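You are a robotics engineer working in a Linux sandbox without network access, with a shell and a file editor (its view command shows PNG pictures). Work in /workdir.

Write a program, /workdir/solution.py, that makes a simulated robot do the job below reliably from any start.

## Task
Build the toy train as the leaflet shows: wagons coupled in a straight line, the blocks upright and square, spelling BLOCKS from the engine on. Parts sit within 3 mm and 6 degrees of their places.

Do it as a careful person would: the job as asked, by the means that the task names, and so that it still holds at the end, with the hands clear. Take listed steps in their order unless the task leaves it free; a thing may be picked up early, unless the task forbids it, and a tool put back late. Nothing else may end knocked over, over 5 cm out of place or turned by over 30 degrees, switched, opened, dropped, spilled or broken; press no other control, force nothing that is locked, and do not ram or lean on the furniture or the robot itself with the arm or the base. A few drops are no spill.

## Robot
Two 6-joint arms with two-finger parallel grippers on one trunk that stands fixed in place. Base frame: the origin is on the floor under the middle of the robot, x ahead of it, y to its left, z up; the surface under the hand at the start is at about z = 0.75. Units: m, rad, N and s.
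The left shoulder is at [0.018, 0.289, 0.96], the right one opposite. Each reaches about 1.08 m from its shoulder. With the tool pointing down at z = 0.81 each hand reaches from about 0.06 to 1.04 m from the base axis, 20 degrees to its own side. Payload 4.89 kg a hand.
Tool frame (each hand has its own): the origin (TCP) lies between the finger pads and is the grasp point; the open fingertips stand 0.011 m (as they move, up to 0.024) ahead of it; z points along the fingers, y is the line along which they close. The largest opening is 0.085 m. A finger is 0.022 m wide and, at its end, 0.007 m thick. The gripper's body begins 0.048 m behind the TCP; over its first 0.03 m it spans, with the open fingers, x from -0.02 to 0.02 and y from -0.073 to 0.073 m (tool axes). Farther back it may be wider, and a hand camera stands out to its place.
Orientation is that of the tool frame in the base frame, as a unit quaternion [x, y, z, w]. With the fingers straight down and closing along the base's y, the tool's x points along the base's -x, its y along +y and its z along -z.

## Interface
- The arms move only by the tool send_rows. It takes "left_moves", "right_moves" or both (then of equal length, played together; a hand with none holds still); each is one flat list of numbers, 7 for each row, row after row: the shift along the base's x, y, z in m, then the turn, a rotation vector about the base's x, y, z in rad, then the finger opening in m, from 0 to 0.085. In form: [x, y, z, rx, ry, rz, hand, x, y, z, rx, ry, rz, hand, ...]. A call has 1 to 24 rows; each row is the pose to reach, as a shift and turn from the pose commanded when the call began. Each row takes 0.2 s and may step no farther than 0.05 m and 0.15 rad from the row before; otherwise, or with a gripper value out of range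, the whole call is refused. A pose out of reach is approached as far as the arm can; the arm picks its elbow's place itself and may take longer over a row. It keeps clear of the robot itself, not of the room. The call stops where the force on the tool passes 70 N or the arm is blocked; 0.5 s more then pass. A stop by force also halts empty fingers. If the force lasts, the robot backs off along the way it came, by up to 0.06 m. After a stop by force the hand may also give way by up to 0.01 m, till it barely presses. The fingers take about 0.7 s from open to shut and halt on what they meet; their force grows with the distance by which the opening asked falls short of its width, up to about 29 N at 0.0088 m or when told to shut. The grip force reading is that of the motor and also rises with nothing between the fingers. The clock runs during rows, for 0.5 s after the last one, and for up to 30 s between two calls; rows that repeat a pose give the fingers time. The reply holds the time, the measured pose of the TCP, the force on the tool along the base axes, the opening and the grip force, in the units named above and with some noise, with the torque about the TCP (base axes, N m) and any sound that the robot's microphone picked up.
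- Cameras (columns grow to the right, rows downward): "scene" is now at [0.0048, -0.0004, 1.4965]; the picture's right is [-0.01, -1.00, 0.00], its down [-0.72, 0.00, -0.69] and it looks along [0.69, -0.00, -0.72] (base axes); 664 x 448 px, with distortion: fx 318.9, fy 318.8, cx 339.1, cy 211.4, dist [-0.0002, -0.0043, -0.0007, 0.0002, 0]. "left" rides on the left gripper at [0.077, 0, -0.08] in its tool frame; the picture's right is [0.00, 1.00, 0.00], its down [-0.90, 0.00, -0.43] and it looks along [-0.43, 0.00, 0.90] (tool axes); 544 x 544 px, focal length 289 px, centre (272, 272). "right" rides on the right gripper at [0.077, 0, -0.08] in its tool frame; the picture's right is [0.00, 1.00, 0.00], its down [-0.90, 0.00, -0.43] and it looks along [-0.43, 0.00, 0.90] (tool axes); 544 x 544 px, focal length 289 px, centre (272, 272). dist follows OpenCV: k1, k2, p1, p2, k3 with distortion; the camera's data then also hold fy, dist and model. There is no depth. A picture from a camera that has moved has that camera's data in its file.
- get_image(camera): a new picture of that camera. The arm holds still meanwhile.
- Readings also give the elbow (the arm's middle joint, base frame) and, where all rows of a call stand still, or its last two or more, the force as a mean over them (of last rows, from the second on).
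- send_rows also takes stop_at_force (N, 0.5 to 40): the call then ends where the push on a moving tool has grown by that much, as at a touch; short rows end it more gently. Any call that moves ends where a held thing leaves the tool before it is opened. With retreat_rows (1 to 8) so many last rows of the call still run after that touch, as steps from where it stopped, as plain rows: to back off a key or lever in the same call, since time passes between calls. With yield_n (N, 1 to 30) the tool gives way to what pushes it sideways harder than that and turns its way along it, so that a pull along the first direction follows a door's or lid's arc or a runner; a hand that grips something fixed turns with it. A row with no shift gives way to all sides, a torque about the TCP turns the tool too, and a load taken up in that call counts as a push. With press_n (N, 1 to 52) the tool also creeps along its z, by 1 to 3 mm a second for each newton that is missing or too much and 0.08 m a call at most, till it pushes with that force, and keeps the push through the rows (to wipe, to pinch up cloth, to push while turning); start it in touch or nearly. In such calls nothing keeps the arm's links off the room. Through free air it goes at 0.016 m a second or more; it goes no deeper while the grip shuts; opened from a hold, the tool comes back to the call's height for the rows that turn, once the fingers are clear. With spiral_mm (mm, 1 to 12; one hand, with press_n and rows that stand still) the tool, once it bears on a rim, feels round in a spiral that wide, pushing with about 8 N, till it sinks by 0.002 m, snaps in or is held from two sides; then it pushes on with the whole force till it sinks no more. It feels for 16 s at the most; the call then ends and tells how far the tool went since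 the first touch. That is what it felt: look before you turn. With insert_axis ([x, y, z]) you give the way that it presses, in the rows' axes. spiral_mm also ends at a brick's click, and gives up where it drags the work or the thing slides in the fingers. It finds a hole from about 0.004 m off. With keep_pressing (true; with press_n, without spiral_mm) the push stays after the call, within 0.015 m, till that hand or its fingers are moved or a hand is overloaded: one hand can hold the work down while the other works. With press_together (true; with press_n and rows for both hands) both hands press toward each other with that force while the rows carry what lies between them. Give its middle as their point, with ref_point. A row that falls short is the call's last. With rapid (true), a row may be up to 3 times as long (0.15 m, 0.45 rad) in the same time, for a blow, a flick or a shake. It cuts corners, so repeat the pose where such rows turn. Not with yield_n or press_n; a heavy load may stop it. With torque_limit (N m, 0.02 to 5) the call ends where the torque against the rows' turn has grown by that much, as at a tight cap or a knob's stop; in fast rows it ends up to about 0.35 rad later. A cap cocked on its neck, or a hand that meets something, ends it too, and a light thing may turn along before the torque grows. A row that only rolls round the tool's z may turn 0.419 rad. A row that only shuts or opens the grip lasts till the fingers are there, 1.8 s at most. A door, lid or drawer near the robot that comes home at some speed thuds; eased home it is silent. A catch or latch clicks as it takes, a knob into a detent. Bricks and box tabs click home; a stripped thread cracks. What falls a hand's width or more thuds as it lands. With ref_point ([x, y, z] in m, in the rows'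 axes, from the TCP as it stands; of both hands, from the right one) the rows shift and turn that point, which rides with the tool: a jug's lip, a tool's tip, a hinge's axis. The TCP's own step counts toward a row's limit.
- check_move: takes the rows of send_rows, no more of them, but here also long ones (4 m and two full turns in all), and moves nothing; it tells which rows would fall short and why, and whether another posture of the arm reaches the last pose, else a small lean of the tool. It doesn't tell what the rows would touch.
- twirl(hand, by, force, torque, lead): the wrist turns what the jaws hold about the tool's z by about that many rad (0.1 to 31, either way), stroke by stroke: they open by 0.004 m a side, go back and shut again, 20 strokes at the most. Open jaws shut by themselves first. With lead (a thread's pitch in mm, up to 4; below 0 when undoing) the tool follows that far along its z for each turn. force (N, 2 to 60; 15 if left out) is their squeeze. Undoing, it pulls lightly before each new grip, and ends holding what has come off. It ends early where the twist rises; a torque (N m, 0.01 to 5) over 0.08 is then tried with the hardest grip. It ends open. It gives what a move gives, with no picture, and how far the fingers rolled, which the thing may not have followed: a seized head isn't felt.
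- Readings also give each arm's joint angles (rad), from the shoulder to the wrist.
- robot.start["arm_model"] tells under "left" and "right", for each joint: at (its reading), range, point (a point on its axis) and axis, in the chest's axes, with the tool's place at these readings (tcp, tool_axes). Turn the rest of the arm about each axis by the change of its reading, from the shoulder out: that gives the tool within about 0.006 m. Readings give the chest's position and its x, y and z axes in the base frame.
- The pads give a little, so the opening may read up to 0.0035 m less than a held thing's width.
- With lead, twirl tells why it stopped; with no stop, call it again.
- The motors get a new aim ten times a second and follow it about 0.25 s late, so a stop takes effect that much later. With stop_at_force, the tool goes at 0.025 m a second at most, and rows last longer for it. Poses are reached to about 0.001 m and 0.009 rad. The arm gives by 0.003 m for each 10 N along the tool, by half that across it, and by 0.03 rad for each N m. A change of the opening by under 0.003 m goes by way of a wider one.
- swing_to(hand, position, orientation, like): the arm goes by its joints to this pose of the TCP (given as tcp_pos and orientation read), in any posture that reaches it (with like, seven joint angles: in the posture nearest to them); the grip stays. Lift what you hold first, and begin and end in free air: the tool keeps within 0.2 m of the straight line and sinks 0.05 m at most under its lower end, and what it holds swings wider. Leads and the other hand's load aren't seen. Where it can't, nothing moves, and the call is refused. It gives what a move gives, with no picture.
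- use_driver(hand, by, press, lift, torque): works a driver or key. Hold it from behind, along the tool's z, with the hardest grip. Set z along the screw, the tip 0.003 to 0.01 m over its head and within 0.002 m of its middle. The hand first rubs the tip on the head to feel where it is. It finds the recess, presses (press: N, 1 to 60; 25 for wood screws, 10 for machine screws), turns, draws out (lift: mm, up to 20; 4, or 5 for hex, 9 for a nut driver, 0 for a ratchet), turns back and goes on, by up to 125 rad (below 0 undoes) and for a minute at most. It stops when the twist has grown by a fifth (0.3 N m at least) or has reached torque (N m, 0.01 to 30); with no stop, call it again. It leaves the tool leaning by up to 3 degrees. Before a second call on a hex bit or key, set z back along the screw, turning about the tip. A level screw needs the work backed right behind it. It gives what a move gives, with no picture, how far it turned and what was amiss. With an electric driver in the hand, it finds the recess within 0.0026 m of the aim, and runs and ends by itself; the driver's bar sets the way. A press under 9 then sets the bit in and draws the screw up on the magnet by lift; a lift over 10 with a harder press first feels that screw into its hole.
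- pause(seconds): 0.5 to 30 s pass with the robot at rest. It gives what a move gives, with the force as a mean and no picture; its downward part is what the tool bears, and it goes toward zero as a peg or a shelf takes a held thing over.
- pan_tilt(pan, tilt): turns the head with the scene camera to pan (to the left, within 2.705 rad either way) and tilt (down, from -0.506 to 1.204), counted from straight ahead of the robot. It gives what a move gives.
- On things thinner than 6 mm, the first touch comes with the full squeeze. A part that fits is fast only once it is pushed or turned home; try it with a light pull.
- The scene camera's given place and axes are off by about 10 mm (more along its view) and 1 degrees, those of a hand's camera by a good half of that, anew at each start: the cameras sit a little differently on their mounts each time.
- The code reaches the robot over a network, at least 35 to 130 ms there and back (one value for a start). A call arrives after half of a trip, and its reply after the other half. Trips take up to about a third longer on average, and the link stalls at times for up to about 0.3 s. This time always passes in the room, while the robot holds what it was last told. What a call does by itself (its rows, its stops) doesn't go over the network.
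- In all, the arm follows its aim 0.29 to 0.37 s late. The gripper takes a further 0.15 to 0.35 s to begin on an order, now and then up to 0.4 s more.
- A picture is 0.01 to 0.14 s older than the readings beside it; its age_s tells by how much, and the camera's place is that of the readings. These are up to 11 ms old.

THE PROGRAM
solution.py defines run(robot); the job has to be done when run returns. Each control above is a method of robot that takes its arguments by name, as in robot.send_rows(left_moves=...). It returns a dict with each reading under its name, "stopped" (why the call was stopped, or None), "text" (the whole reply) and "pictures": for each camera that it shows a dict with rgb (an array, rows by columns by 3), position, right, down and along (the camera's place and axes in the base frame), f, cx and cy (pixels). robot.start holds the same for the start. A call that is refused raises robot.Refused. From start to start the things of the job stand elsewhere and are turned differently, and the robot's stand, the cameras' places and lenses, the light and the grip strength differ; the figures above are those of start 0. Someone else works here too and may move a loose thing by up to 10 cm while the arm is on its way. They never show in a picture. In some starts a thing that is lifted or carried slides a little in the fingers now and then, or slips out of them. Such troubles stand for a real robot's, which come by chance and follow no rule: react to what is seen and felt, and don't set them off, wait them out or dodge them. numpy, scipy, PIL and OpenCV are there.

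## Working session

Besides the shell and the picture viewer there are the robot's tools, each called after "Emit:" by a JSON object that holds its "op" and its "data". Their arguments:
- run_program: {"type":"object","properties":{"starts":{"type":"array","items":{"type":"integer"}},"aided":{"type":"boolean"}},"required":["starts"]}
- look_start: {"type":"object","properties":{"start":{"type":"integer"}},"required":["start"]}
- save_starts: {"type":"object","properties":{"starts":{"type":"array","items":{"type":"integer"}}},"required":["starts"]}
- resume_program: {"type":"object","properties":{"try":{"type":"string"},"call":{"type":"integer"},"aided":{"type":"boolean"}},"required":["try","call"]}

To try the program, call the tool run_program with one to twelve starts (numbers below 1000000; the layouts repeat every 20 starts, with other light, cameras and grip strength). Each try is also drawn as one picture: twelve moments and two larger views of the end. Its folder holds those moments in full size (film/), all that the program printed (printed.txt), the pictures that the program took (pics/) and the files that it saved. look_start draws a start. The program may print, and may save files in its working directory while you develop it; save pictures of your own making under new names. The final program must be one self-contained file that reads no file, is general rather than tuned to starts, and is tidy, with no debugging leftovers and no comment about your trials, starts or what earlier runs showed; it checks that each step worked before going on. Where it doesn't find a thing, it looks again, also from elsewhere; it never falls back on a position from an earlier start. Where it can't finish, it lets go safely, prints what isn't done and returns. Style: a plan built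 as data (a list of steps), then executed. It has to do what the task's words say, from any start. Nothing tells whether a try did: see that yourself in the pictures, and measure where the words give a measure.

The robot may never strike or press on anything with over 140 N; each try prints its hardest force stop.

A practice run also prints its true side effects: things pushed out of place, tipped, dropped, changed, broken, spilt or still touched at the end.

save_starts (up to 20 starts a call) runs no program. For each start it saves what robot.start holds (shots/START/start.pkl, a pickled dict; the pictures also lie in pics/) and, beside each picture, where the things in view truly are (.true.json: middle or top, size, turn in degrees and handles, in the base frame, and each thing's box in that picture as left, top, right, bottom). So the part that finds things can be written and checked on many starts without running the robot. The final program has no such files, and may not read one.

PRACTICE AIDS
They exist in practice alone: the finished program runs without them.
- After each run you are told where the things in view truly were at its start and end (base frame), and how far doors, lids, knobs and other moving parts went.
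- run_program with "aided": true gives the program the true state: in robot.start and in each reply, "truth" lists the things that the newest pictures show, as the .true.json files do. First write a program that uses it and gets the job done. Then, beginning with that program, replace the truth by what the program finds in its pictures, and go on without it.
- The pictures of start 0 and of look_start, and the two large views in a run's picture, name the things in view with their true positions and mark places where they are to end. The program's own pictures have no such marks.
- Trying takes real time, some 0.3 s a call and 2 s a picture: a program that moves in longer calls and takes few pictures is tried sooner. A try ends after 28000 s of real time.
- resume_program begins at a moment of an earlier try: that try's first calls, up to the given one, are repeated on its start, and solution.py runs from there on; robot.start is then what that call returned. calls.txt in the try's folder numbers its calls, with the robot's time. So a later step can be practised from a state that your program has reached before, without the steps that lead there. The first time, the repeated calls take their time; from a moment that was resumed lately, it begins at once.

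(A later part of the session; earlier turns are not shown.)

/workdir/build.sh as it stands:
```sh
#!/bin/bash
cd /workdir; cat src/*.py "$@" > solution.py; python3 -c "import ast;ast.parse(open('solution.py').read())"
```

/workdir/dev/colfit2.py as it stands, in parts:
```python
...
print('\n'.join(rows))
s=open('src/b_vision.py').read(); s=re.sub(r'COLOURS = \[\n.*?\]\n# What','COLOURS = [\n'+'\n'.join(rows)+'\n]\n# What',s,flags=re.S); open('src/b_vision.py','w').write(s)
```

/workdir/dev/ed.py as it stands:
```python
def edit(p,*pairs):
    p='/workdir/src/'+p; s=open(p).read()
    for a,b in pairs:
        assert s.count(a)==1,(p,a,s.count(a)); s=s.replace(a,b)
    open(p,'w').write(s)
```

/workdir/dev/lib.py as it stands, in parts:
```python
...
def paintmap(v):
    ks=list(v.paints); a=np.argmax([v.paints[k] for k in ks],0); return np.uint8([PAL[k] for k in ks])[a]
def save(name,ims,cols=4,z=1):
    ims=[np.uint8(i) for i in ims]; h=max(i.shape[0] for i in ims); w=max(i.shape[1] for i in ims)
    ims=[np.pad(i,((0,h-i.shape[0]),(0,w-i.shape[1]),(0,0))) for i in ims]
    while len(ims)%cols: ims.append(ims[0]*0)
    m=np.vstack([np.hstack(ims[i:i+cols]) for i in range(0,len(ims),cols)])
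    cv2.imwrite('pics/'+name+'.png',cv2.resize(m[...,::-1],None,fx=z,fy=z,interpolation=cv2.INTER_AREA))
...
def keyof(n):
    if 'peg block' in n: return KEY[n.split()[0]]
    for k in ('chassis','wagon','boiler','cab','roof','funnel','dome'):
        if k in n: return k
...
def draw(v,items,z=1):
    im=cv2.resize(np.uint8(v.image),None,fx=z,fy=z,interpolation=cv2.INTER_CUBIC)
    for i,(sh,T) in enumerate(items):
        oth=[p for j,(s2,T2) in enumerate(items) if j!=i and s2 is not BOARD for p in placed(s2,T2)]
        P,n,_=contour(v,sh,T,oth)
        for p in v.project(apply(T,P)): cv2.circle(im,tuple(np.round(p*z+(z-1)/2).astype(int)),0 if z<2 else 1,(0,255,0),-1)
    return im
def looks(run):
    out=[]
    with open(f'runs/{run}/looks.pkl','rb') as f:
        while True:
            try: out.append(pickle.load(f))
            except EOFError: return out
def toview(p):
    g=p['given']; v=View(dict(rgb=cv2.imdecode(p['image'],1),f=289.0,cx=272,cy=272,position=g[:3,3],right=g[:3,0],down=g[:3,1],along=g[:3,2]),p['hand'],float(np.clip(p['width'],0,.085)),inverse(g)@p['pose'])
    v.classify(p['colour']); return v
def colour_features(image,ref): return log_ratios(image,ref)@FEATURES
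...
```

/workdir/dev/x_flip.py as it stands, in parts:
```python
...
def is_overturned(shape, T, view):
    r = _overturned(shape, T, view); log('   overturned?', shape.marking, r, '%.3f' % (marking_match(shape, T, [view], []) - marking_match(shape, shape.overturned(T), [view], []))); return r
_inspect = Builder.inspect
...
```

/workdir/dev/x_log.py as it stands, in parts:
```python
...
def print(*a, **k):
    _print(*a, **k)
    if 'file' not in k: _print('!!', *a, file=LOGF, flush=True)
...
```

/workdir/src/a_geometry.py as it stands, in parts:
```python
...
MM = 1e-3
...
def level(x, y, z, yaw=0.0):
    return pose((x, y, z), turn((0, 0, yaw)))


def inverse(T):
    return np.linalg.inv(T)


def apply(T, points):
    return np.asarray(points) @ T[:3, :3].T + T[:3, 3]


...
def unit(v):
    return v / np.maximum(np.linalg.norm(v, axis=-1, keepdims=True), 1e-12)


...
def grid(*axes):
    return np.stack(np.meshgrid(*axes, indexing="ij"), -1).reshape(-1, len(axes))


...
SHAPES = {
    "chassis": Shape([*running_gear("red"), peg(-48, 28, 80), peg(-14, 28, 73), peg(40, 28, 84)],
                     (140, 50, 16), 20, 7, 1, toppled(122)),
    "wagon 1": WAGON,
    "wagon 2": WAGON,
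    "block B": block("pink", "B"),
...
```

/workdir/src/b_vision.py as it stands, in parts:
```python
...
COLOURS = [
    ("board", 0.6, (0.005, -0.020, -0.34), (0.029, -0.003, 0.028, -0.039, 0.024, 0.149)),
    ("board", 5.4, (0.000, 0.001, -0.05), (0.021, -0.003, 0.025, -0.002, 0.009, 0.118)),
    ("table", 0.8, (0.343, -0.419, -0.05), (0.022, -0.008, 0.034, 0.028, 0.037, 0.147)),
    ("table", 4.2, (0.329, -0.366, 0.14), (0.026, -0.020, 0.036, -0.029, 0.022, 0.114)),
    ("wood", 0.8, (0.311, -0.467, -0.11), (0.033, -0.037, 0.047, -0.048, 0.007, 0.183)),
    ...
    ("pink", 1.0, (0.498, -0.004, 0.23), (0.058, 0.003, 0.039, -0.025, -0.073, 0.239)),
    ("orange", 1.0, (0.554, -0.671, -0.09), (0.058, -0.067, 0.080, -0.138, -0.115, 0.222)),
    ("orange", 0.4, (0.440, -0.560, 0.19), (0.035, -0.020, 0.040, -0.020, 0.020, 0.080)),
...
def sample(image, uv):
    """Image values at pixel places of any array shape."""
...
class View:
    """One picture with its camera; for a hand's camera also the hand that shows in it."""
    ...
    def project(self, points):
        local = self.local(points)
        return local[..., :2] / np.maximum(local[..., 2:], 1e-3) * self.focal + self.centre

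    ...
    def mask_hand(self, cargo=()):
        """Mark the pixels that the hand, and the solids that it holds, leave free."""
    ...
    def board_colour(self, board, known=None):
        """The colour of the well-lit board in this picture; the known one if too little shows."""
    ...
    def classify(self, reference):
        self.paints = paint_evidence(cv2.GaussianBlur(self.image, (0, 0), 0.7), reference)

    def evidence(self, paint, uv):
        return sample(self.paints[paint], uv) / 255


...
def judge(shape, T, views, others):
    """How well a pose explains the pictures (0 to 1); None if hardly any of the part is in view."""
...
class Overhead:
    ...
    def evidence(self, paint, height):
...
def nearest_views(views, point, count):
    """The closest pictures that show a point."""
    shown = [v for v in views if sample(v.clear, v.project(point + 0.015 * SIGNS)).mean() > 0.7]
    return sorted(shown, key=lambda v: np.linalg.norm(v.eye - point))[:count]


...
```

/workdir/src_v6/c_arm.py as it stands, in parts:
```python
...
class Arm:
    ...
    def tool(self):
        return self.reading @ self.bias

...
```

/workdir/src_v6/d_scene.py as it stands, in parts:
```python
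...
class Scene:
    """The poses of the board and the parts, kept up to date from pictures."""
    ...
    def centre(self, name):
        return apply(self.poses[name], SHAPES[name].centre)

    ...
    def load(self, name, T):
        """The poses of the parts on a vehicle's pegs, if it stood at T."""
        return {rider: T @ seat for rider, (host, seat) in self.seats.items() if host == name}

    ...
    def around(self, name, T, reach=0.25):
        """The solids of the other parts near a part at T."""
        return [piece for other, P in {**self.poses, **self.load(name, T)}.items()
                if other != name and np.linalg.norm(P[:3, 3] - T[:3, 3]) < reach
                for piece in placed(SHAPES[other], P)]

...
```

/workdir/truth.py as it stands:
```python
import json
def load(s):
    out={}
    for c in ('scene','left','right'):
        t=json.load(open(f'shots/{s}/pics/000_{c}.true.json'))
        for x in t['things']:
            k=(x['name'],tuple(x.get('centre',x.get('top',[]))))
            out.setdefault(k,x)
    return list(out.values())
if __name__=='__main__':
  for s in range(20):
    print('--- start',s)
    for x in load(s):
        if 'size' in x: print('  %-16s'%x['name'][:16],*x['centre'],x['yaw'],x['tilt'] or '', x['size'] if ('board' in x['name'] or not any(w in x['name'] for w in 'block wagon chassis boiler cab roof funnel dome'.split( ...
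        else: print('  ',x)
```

```bash
cd /workdir; for r in runs/028_*; do echo == $r; grep -E "FLIPPED|overturned\?|TILTS|find block [BCKS] True" $r/log.txt | cut -c1-420 | sed 's/ peg block//g; s/   overturned? /o:/' | awk '/^o:/{printf "%s; ",$0; next}{print "\n"$0}' | grep -v '^$' | tail -24; done
```

```text
== runs/028_start223
   find block B True 0s 4 0.96 ([0.7593, -0.3193, 0.7769], -145.2, [-1.0, 0.0, -0.0])
   find block B True 0s 4 0.89 ([0.7595, -0.3189, 0.7769], -50.6, [-1.0, -0.0, -0.0])
o:B False 0.046; 
FLIPPED block B [-0.  0. -1.]
o:B False 0.000; o:B False 0.042; o:L False 0.223; o:O False 0.000; o:C False 0.000; o:C False 0.000; 
FLIPPED block C [ 0.  0. -1.]
   find block C True 0s 4 0.72 ([0.5031, -0.2461, 0.768], -0.1, [0.0, 0.0, -1.0])
o:C False 0.000; o:C False 0.109; 
   find block K True 0s 4 0.85 ([0.9035, -0.3012, 0.777], 66.8, [-0.0, -0.0, 1.0])
o:K False 0.105; 
FLIPPED block K [-1.  0. -0.]
   find block K True 4s 28 0.75 ([0.5026, -0.2465, 0.7679], 86.6, [-1.0, -0.0, 0.0])
o:K False 0.098; o:S False 0.094; o:S False 0.000; 
FLIPPED block S [ 0.  0. -1.]
   find block S True 0s 4 0.74 ([0.5034, -0.2441, 0.768], 0.2, [0.0, -0.0, -1.0])
o:S False 0.000; o:S False 0.089; 
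   find block S True 0s 4 0.95 ([0.7558, -0.2452, 0.7769], -2.7, [-0.0, -1.0, -0.0])
o:S False 0.099; 
TILTS [('red-wheeled engine chassis', 0), ('train wagon', 0), ('train wagon', 0), ('black boiler', 0), ('red cab', 0), ('white roof', 0), ('grey funnel', 0), ('gold dome', 0), ('pink', 0), ('orange', 0), ('yellow', 0), ('green', 0), ('blue', 0), ('purple', 0), ('blue work board', 0)]
TILTS [('red-wheeled engine chassis', 0), ('train wagon', 0), ('train wagon', 0), ('black boiler', 0), ('red cab', 0), ('white roof', 0), ('grey funnel', 0), ('gold dome', 0), ('pink', 0), ('orange', 0), ('yellow', 0), ('green', 0), ('blue', 0), ('purple', 0), ('blue work board', 0)]
TILTS [('red-wheeled engine chassis', 0), ('train wagon', 0), ('train wagon', 0), ('black boiler', 0), ('red cab', 0), ('white roof', 0), ('grey funnel', 0), ('gold dome', 0), ('pink', 0), ('orange', 0), ('yellow', 0), ('green', 0), ('blue', 0), ('purple', 0), ('blue work board', 0)]
TILTS [('red-wheeled engine chassis', 0), ('train wagon', 0), ('train wagon', 0), ('black boiler', 0), ('red cab', 0), ('white roof', 0), ('grey funnel', 0), ('gold dome', 0), ('pink', 0), ('orange', 0), ('yellow', 0), ('green', 0), ('blue', 0), ('purple', 0), ('blue work board', 0)]
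TILTS [('red-wheeled engine chassis', 0), ('train wagon', 0), ('train wagon', 0), ('black boiler', 0), ('red cab', 0), ('white roof', 0), ('grey funnel', 0), ('gold dome', 0), ('pink', 0), ('orange', 0), ('yellow', 0), ('green', 0), ('blue', 0), ('purple', 0), ('blue work board', 0)]
TILTS [('red-wheeled engine chassis', 0), ('train wagon', 0), ('train wagon', 0), ('black boiler', 0), ('red cab', 0), ('white roof', 0), ('grey funnel', 0), ('gold dome', 0), ('pink', 0), ('orange', 0), ('yellow', 0), ('green', 0), ('blue', 0), ('purple', 0), ('blue work board', 0)]
== runs/028_start237
o:window False 0.278; o:window False 0.571; o:B False 0.029; o:C False 0.044; o:B False 0.000; o:B False 0.046; 
FLIPPED block B [ 0.  0. -1.]
   find block B True 0s 4 0.86 ([0.6503, -0.2563, 0.7772], 0.2, [0.0, 0.0, 1.0])
o:B True -0.018; o:B False 0.000; o:B False 0.046; o:L False 0.237; o:O False -0.000; o:C False 0.099; o:C False 0.000; 
FLIPPED block C [ 0. -0. -1.]
   find block C True 0s 4 0.75 ([0.4532, -0.3444, 0.7772], -0.3, [0.0, 0.0, -1.0])
o:C False -0.000; o:C False 0.090; o:K False 0.099; 
FLIPPED block K [-0. -1.  0.]
   find block K True 4s 34 0.71 ([0.455, -0.2988, 0.7771], -68.6, [-1.0, -0.0, -0.0])
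o:K False 0.090; o:S False 0.000; o:S False 0.065; 
FLIPPED block S [-0.  0. -1.]
   find block S True 0s 4 0.72 ([0.4548, -0.2988, 0.7772], -0.2, [0.0, -0.0, -1.0])
o:S False 0.000; o:S False 0.088; 
TILTS [('red-wheeled engine chassis', 0), ('train wagon', 0), ('train wagon', 0), ('black boiler', 0), ('red cab', 0), ('white roof', 0), ('grey funnel', 0), ('gold dome', 0), ('pink', 0), ('orange', 0), ('yellow', 0), ('green', 0), ('blue', 0), ('purple', 0), ('blue work board', 0)]
TILTS [('red-wheeled engine chassis', 0), ('train wagon', 0), ('train wagon', 0), ('black boiler', 0), ('red cab', 0), ('white roof', 0), ('grey funnel', 0), ('gold dome', 0), ('pink', 0), ('orange', 0), ('yellow', 0), ('green', 0), ('blue', 0), ('purple', 0), ('blue work board', 0)]
TILTS [('red-wheeled engine chassis', 0), ('train wagon', 0), ('train wagon', 0), ('black boiler', 0), ('red cab', 0), ('white roof', 0), ('grey funnel', 0), ('gold dome', 0), ('pink', 0), ('orange', 0), ('yellow', 0), ('green', 0), ('blue', 0), ('purple', 0), ('blue work board', 0)]
== runs/028_start258
o:window False 0.220; o:window False 0.494; o:B False 0.046; o:B False 0.038; 
FLIPPED block B [-0.  0. -1.]
   find block B True 0s 4 0.85 ([0.4645, -0.185, 0.7767], 45.1, [0.0, -0.0, 1.0])
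o:B True -0.021; o:B False 0.029; o:B False 0.037; o:L False 0.247; o:O False 0.000; o:C False 0.000; o:C False 0.100; 
FLIPPED block C [-0.  0. -1.]
   find block C True 0s 4 0.83 ([0.4963, -0.2162, 0.7767], -0.1, [0.0, 0.0, -1.0])
o:C False 0.000; o:C False 0.106; o:K False 0.091; 
FLIPPED block K [-1. -0. -0.]
   find block K True 0s 4 0.8 ([0.4957, -0.215, 0.7767], 0.2, [-0.0, -1.0, -0.0])
o:K False 0.089; o:S False 0.000; o:S False 0.048; 
FLIPPED block S [ 0.  0. -1.]
   find block S True 0s 4 0.82 ([0.4943, -0.246, 0.7767], 0.8, [0.0, -0.0, -1.0])
o:S False 0.000; o:S False 0.086; 
TILTS [('red-wheeled engine chassis', 0), ('train wagon', 0), ('train wagon', 0), ('black boiler', 0), ('red cab', 0), ('white roof', 0), ('grey funnel', 0), ('gold dome', 0), ('pink', 0), ('orange', 0), ('yellow', 0), ('green', 0), ('blue', 0), ('purple', 0), ('blue work board', 0), ('toy train leaflet', 0)]
TILTS [('red-wheeled engine chassis', 0), ('train wagon', 0), ('train wagon', 0), ('black boiler', 0), ('red cab', 0), ('white roof', 0), ('grey funnel', 0), ('gold dome', 0), ('pink', 0), ('orange', 0), ('yellow', 0), ('green', 0), ('blue', 0), ('purple', 0), ('blue work board', 0), ('toy train leaflet', 0)]
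TILTS [('red-wheeled engine chassis', 0), ('train wagon', 0), ('train wagon', 0), ('black boiler', 0), ('red cab', 0), ('white roof', 0), ('grey funnel', 0), ('gold dome', 0), ('pink', 0), ('orange', 0), ('yellow', 0), ('green', 0), ('blue', 0), ('purple', 0), ('blue work board', 0), ('toy train leaflet', 0)]
```

```bash
cd /workdir; grep -n -B14 -A12 "not seen in the fingers" runs/028_start223/log.txt | cut -c1-170; ./build.sh; python3 -c "import ast;ast.parse(open('solution.py').read())"; grep -n "practice\|pickle\|LOGF" solution.py; awk 'length>120' solution.py | wc -l; wc -l solution.py; md5sum solution.py; cp -r src src_v7
```

```text
301-   fingers 0.0540 -> 0.0542 [-0.4, 0.0, 1.0]
302-  look 73 right t=430
303-   track block B True [0.81] [ 0.4  0.5 -0.  -0.  -0.  -0. ] 1
304-PICK block B right cost 20.6 STAGE [ 0.503 -0.246  0.786] tilts 45 45 at [ 0.503  -0.245   0.7679]
305-  look 74 right t=434
306-   track block B True [0.96] [ 0.3 -0.9 -0.   0.   0.   0.1] 1
307-   approach err [-0.5  0.4 -1.2] [ 0.2  0.1 -0.2]
308-   approach err [-0.1  0.5  0.4] [ 0.2  0.1 -0.2]
309-   fingers 0.0220 -> 0.0357 [0.1, -0.2, 0.8]
310-   grasped off [-0.7  0.2 -0.  -0.3 -0.2  0.2]
311-   grip block B [0.93] [-0.3 -0.2  0.2  0.1 -0.1 -0.3] w 0.0357
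312-  look 75 right t=442
313-   overturned? B False 0.039
314- PUT
315:!! mount block B: the block B is not seen in the fingers
316-RECOVER {'thoroughly': False}
317-   send err 11.1 right t=458 z 0.7897 F [0.1 0.6 0.8] w 0.0357 stopped in row 15 (right hand): the force on the tool changed by as much as
318-   release; off [ 255.9  -75.9 -120.9   84.9  -35.4  -34.8]
319-   fingers 0.0537 -> 0.0536 [-0.1, -0.6, 0.1]
320-  look 76 right t=468
321-  look 77 right t=471
322-  look 78 right t=475
323-   track chassis True [0.91] [ 0.1 -0.2 -0.   0.  -0.   0.3] 2
324-   track wagon 1 True [0.86] [ 0.3  0.1  0.  -0.  -0.   0.1] 3
325-   track wagon 2 True [0.86] [ 0.3  0.1  0.  -0.  -0.  -0. ] 3
326-   track block O True [0.94] [ 0.7  0.3  0.   0.   0.  -0. ] 1
327-   track block S True [0.81] [ 0.2 -0.   0.   0.   0.  -0. ] 2
0
1977 solution.py
a346cdaa6b90e0feedca6c4035b53e29  solution.py
```

```bash
cd /workdir; grep -n "get_image" runs/028_start223/calls.txt | sed -n 74,78p; python3 - <<'E'
import glob,cv2,numpy as np
fs=sorted([f for f in glob.glob('/workdir/runs/028_start223/pics/*.png') if not f.split('/')[-1].startswith('000')],key=lambda f:int(f.split('/')[-1].split('_')[0]))
print(len(fs),[f.split('/')[-1] for f in fs[72:80]])
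cv2.imwrite('/workdir/pics/m.png',np.hstack([cv2.imread(f) for f in fs[75:78]]))
E
```

```text
225:225 417.1 s get_image
228:228 423.3 s get_image
232:232 430.3 s get_image
234:234 434.6 s get_image
239:239 442.6 s get_image
211 ['256_right.png', '262_right.png', '265_right.png', '269_right.png', '271_right.png', '277_right.png', '279_right.png', '288_right.png']
```

View /workdir/pics/m.png

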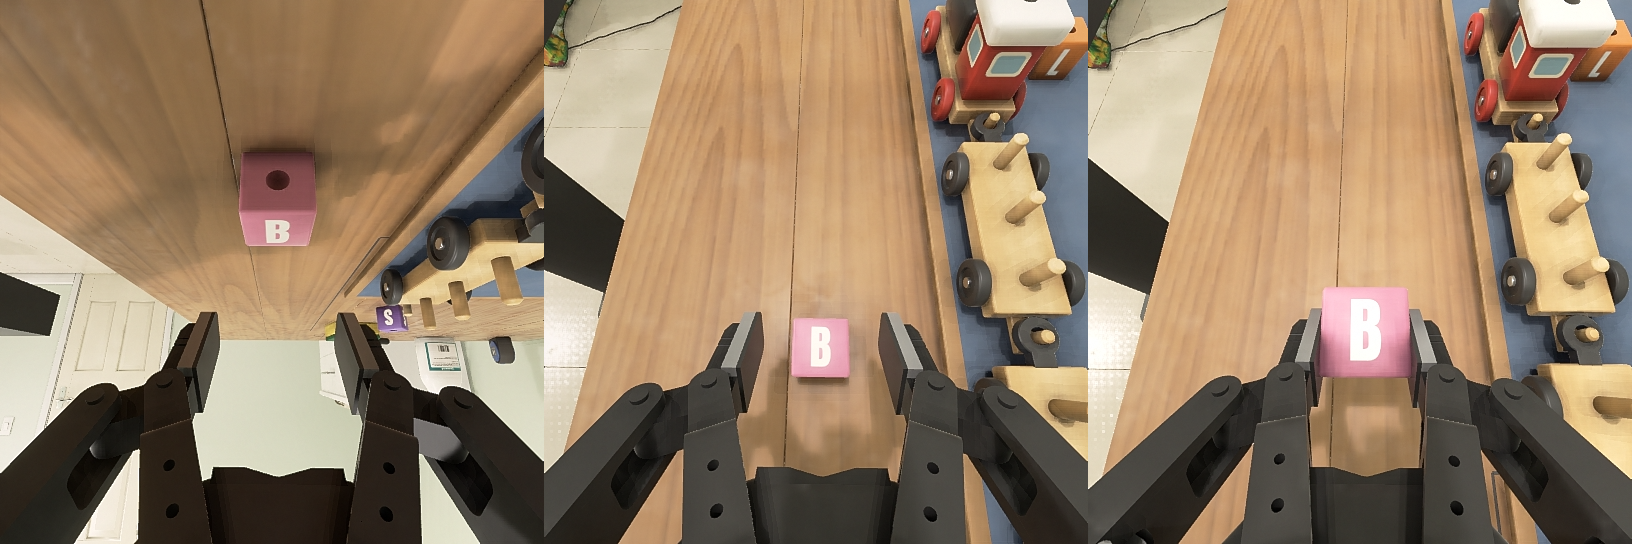

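View /workdir/runs/028_start223/pics/279_right.png

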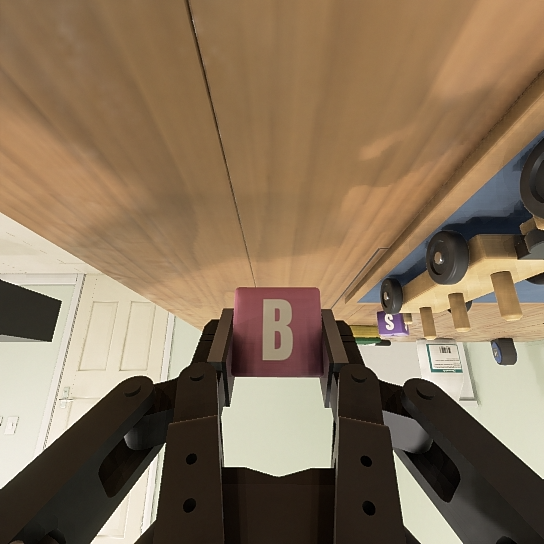

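```bash
cd /workdir; export OMP_NUM_THREADS=1; cat > dev/t40.py <<'E'
exec(open('/workdir/dev/lib.py').read())
import json
np.set_printoptions(suppress=True,linewidth=200,precision=3)
L=looks('028_start223'); p=L[75]; c=json.load(open('runs/028_start223/pics/279_right.json')); c['rgb']=cv2.imread('runs/028_start223/pics/279_right.png')[...,::-1]
v=View(c,'right',p['width'],inverse(p['given'])@p['pose']); col=v.board_colour(p['board'],p['colour']); print('colour before',p['colour'],'now',col,'free',v.board_colour(p['board'],None))
v.classify(col); sh=SHAPES['block B']; T=v.tool@p['grip']; print(judge(sh,T,[v],[]))
save('m',[draw(v,[(sh,T)]),paintmap(v)],2)
E
python3 dev/t40.py
```

```text
colour before [122.234 136.872 153.53 ] now [124.851 139.8   155.866] free [230.922 206.525 154.422]
0.25928368958607295
```

View /workdir/pics/m.png

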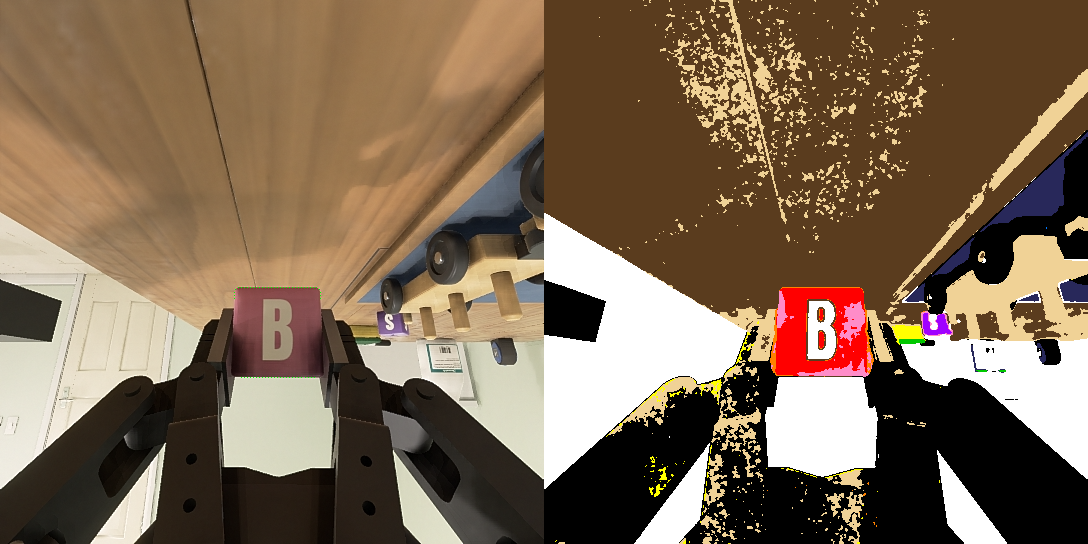

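```bash
cd /workdir; cat runs/02[0-8]_*/log.txt | grep -E "^   grip " | python3 -c "
import sys,re,collections
d=collections.defaultdict(list)
for l in sys.stdin:
    m=re.match(r'   grip (.*?) \[(.*?)\] (.*)',l); s=[float(x) if x.strip()!='None' else 0 for x in m.group(2).split(',')]; d[m.group(1)].append(max(s))
import numpy as np
for k,v in sorted(d.items()): print(k,len(v),np.sort(v)[:8])
"; cat runs/0[12]*/printed.txt | grep "not seen in the" | sort | uniq -c
```

```text
block B 108 [0.43 0.51 0.54 0.76 0.84 0.84 0.86 0.89]
block C 101 [0.72 0.75 0.75 0.75 0.76 0.76 0.78 0.81]
block K 94 [0.82 0.83 0.83 0.83 0.83 0.83 0.84 0.84]
block L 100 [0.73 0.74 0.77 0.83 0.84 0.88 0.88 0.88]
block O 74 [0.83 0.84 0.86 0.88 0.9  0.92 0.93 0.94]
block S 105 [0.74 0.75 0.77 0.77 0.78 0.78 0.8  0.8 ]
boiler 103 [0.72 0.73 0.74 0.74 0.75 0.75 0.76 0.76]
cab 120 [0.74 0.77 0.77 0.77 0.77 0.78 0.78 0.79]
chassis 100 [0.39 0.4  0.84 0.88 0.89 0.89 0.89 0.89]
dome 117 [0.62 0.7  0.7  0.71 0.71 0.71 0.74 0.74]
funnel 110 [0.59 0.61 0.62 0.65 0.65 0.69 0.7  0.7 ]
roof 101 [0.72 0.75 0.8  0.8  0.82 0.87 0.88 0.91]
wagon 1 82 [0.8  0.8  0.81 0.81 0.81 0.81 0.82 0.82]
wagon 2 225 [0.65 0.66 0.66 0.66 0.66 0.66 0.66 0.66]
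      1 couple wagon 2: the wagon 2 is not seen in the fingers
      1 mount block B: the block B is not seen in the fingers
      1 mount block S: the block S is not seen in the fingers
      1 mount dome: the dome is not seen in the fingers
     12 mount roof: the roof is not seen in the fingers
```

```bash
cd /workdir; export OMP_NUM_THREADS=1; grep -c "not seen in the" runs/*/printed.txt | grep -v ":0"; cat > dev/t41.py <<'E'
exec(open('/workdir/dev/lib.py').read())
import json
np.set_printoptions(suppress=True,linewidth=200,precision=3)
def faces(v,n,T,col,tag):
    sh=SHAPES[n]; h=sh.size[0]/2; a,b=grid(np.r_[np.linspace(-.8,-.5,5),np.linspace(.5,.8,5)],np.linspace(-.8,.8 if n!='cab' else -.3,12)).T
    for k in range(4):
        W=apply(T@level(0,0,0,k*np.pi/2),np.c_[0*a+h,a*h,(1+b)*sh.middle]*MM); m=W.mean(0); uv=v.project(W); ok=sample(v.clear,uv)>0
        if unit(m-apply(T,sh.centre))@unit(v.eye-m)>.4 and ok.mean()>.7:
            f=colour_features(sample(v.image,uv[ok]),col); R_.append((n,np.median(f,0),v.evidence(sh.solids[0].paint,uv[ok]).mean(),tag))
R_=[]
L=looks('028_start223'); p=L[75]; c=json.load(open('runs/028_start223/pics/279_right.json')); c['rgb']=cv2.imread('runs/028_start223/pics/279_right.png')[...,::-1]
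v=View(c,'right',p['width'],inverse(p['given'])@p['pose']); v.classify(p['colour']); faces(v,'block B',v.tool@p['grip'],p['colour'],'bad')
for f in sorted(glob.glob('runs/02*/looks.pkl')):
    for i,p in enumerate(looks(f.split('/')[1])):
        if p['held'] in('cab','block B'): faces(toview(p),p['held'],p['poses'][p['held']],p['colour'],f.split('/')[1]+' %d'%i)
for n in ('block B','cab'):
    r=[x for x in R_ if x[0]==n]; print(n,len(r))
    for x in sorted(r,key=lambda x:x[2])[:7]: print('  low evidence',x[1],'%.2f'%x[2],x[3])
    for x in sorted(r,key=lambda x:x[1][2])[:5]: print('  darkest',x[1],'%.2f'%x[2],x[3])
    print('  range',np.min([x[1] for x in r],0),np.max([x[1] for x in r],0))
E
python3 dev/t41.py
```

```text
runs/010_start21/printed.txt:1
runs/011_start116/printed.txt:1
runs/014_start109/printed.txt:1
runs/014_start119/printed.txt:12
runs/028_start223/printed.txt:1
block B 83
  low evidence [ 0.609 -0.096 -0.384] 0.26 bad
  low evidence [ 0.598 -0.084 -0.364] 0.44 028_start223 85
  low evidence [ 0.599 -0.088 -0.154] 0.53 024_start222 79
  low evidence [ 0.59  -0.091 -0.226] 0.55 020_start119 75
  low evidence [ 0.604 -0.082 -0.13 ] 0.61 024_start245 96
  low evidence [ 0.587 -0.057 -0.373] 0.70 028_start258 75
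  low evidence [ 0.594 -0.08  -0.137] 0.71 024_start245 102
  darkest [ 0.567 -0.03  -0.477] 0.83 028_start237 76
  darkest [ 0.609 -0.096 -0.384] 0.26 bad
  darkest [ 0.587 -0.057 -0.373] 0.70 028_start258 75
  darkest [ 0.598 -0.084 -0.364] 0.44 028_start223 85
  darkest [ 0.58  -0.043 -0.339] 0.90 028_start258 97
  range [ 0.408 -0.096 -0.477] [0.61  0.031 0.395]
cab 5
  low evidence [ 0.641 -0.259 -0.429] 0.98 028_start223 31
  low evidence [ 0.904 -0.269 -0.47 ] 1.00 028_start223 32
  low evidence [ 0.778 -0.228  0.064] 1.00 028_start223 35
  low evidence [ 0.93  -0.281 -0.712] 1.00 028_start223 36
  low evidence [ 0.926 -0.277 -0.776] 1.00 028_start223 37
  darkest [ 0.926 -0.277 -0.776] 1.00 028_start223 37
  darkest [ 0.93  -0.281 -0.712] 1.00 028_start223 36
  darkest [ 0.904 -0.269 -0.47 ] 1.00 028_start223 32
  darkest [ 0.641 -0.259 -0.429] 0.98 028_start223 31
  darkest [ 0.778 -0.228  0.064] 1.00 028_start223 35
  range [ 0.641 -0.281 -0.776] [ 0.93  -0.228  0.064]
```

```bash
cd /workdir; export OMP_NUM_THREADS=1; cat > dev/t42.py <<'E'
exec(open('/workdir/dev/lib.py').read())
np.set_printoptions(suppress=True,linewidth=200,precision=3)
NEW=("pink", 0.3, (0.595, -0.080, -0.27), (0.025, -0.015, 0.025, 0.000, 0.000, 0.150)); D={}
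for run in sys.argv[1:]:
    L=looks(run); res=[]
    for add in (0,1):
        if add: COLOURS.append(NEW)
        V=[toview(q) for q in L[:12]]; p=L[12]
        for v in V:
            q=[q for q in L[12:] if q['hand']==v.hand]
            if q: v.pose=v.given@inverse(q[0]['given'])@q[0]['pose']; v.mask_hand()
        sc=Scene(p['board']); sc.poses=dict(p['poses'])
        res.append({n:judge(SHAPES[n],T,nearest_views(V,sc.centre(n),4),sc.around(n,T)) or 0 for n,T in sc.poses.items()})
        if add: COLOURS.pop()
    for n in res[0]: D.setdefault(n,[]).append(res[1][n]-res[0][n])
print({n:(round(min(d),3),round(max(d),3)) for n,d in D.items()})
E
python3 dev/t42.py 020_start119 020_start237 020_start258 020_start266 020_start269 021_start220 > /tmp/a.txt 2>&1 & python3 dev/t42.py 021_start241 025_start222 025_start275 026_start245 026_start251 028_start223; wait; cat /tmp/a.txt
python3 - <<'E'
import sys; sys.path.insert(0,'dev')
from ed import edit
edit('b_vision.py',('''    ("orange", 1.0,''','''    ("pink", 0.3, (0.595, -0.080, -0.27), (0.025, -0.015, 0.025, 0.000, 0.000, 0.150)),
    ("orange", 1.0,'''))
E
python3 dev/t40.py; python3 dev/t41.py | grep -E "low|cab|block" | head -14
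```

```text
{'chassis': (-0.003, -0.0), 'wagon 1': (0.0, 0.0), 'wagon 2': (0.0, 0.0), 'block B': (0.0, 0.031), 'block L': (0.0, 0.0), 'block O': (0.0, 0.0), 'block C': (0.0, 0.0), 'block K': (0.0, 0.0), 'block S': (-0.0, 0.0), 'cab': (-0.025, -0.007), 'boiler': (0.0, 0.0), 'roof': (0.0, 0.0), 'funnel': (0.0, 0.0), 'dome': (0.0, 0.0)}
{'chassis': (-0.008, -0.002), 'wagon 1': (0.0, 0.0), 'wagon 2': (0.0, 0.0), 'block B': (0.0, 0.014), 'block L': (0.0, 0.0), 'block O': (0.0, 0.0), 'block C': (0.0, 0.0), 'block K': (0.0, 0.0), 'block S': (0.0, 0.0), 'cab': (-0.026, -0.01), 'boiler': (0.0, 0.0), 'roof': (0.0, 0.0), 'funnel': (0.0, 0.0), 'dome': (0.0, 0.0)}
colour before [122.234 136.872 153.53 ] now [124.851 139.8   155.866] free [230.922 206.525 154.422]
0.9732850505842038
block B 83
  low evidence [ 0.577 -0.081 -0.108] 0.87 020_start269 62
  low evidence [ 0.599 -0.088 -0.154] 0.89 024_start222 79
  low evidence [ 0.58  -0.066 -0.107] 0.89 026_start245 76
  low evidence [ 0.578 -0.069 -0.102] 0.89 026_start245 77
  low evidence [ 0.59  -0.091 -0.226] 0.90 020_start119 75
  low evidence [ 0.577 -0.066 -0.106] 0.90 026_start245 75
  low evidence [ 0.578 -0.069 -0.101] 0.90 025_start245 68
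cab 5
  low evidence [ 0.641 -0.259 -0.429] 0.96 028_start223 31
  low evidence [ 0.778 -0.228  0.064] 1.00 028_start223 35
  low evidence [ 0.904 -0.269 -0.47 ] 1.00 028_start223 32
  low evidence [ 0.93  -0.281 -0.712] 1.00 028_start223 36
  low evidence [ 0.926 -0.277 -0.776] 1.00 028_start223 37
```

```bash
cd /workdir; ./build.sh; python3 -c "import ast;ast.parse(open('solution.py').read())"; grep -n "practice\|pickle\|LOGF" solution.py; md5sum solution.py; rm -rf src_v7; cp -r src src_v7
```

```text
74663cd7336ee87c4c5b8f3f4b3ed980  solution.py
```

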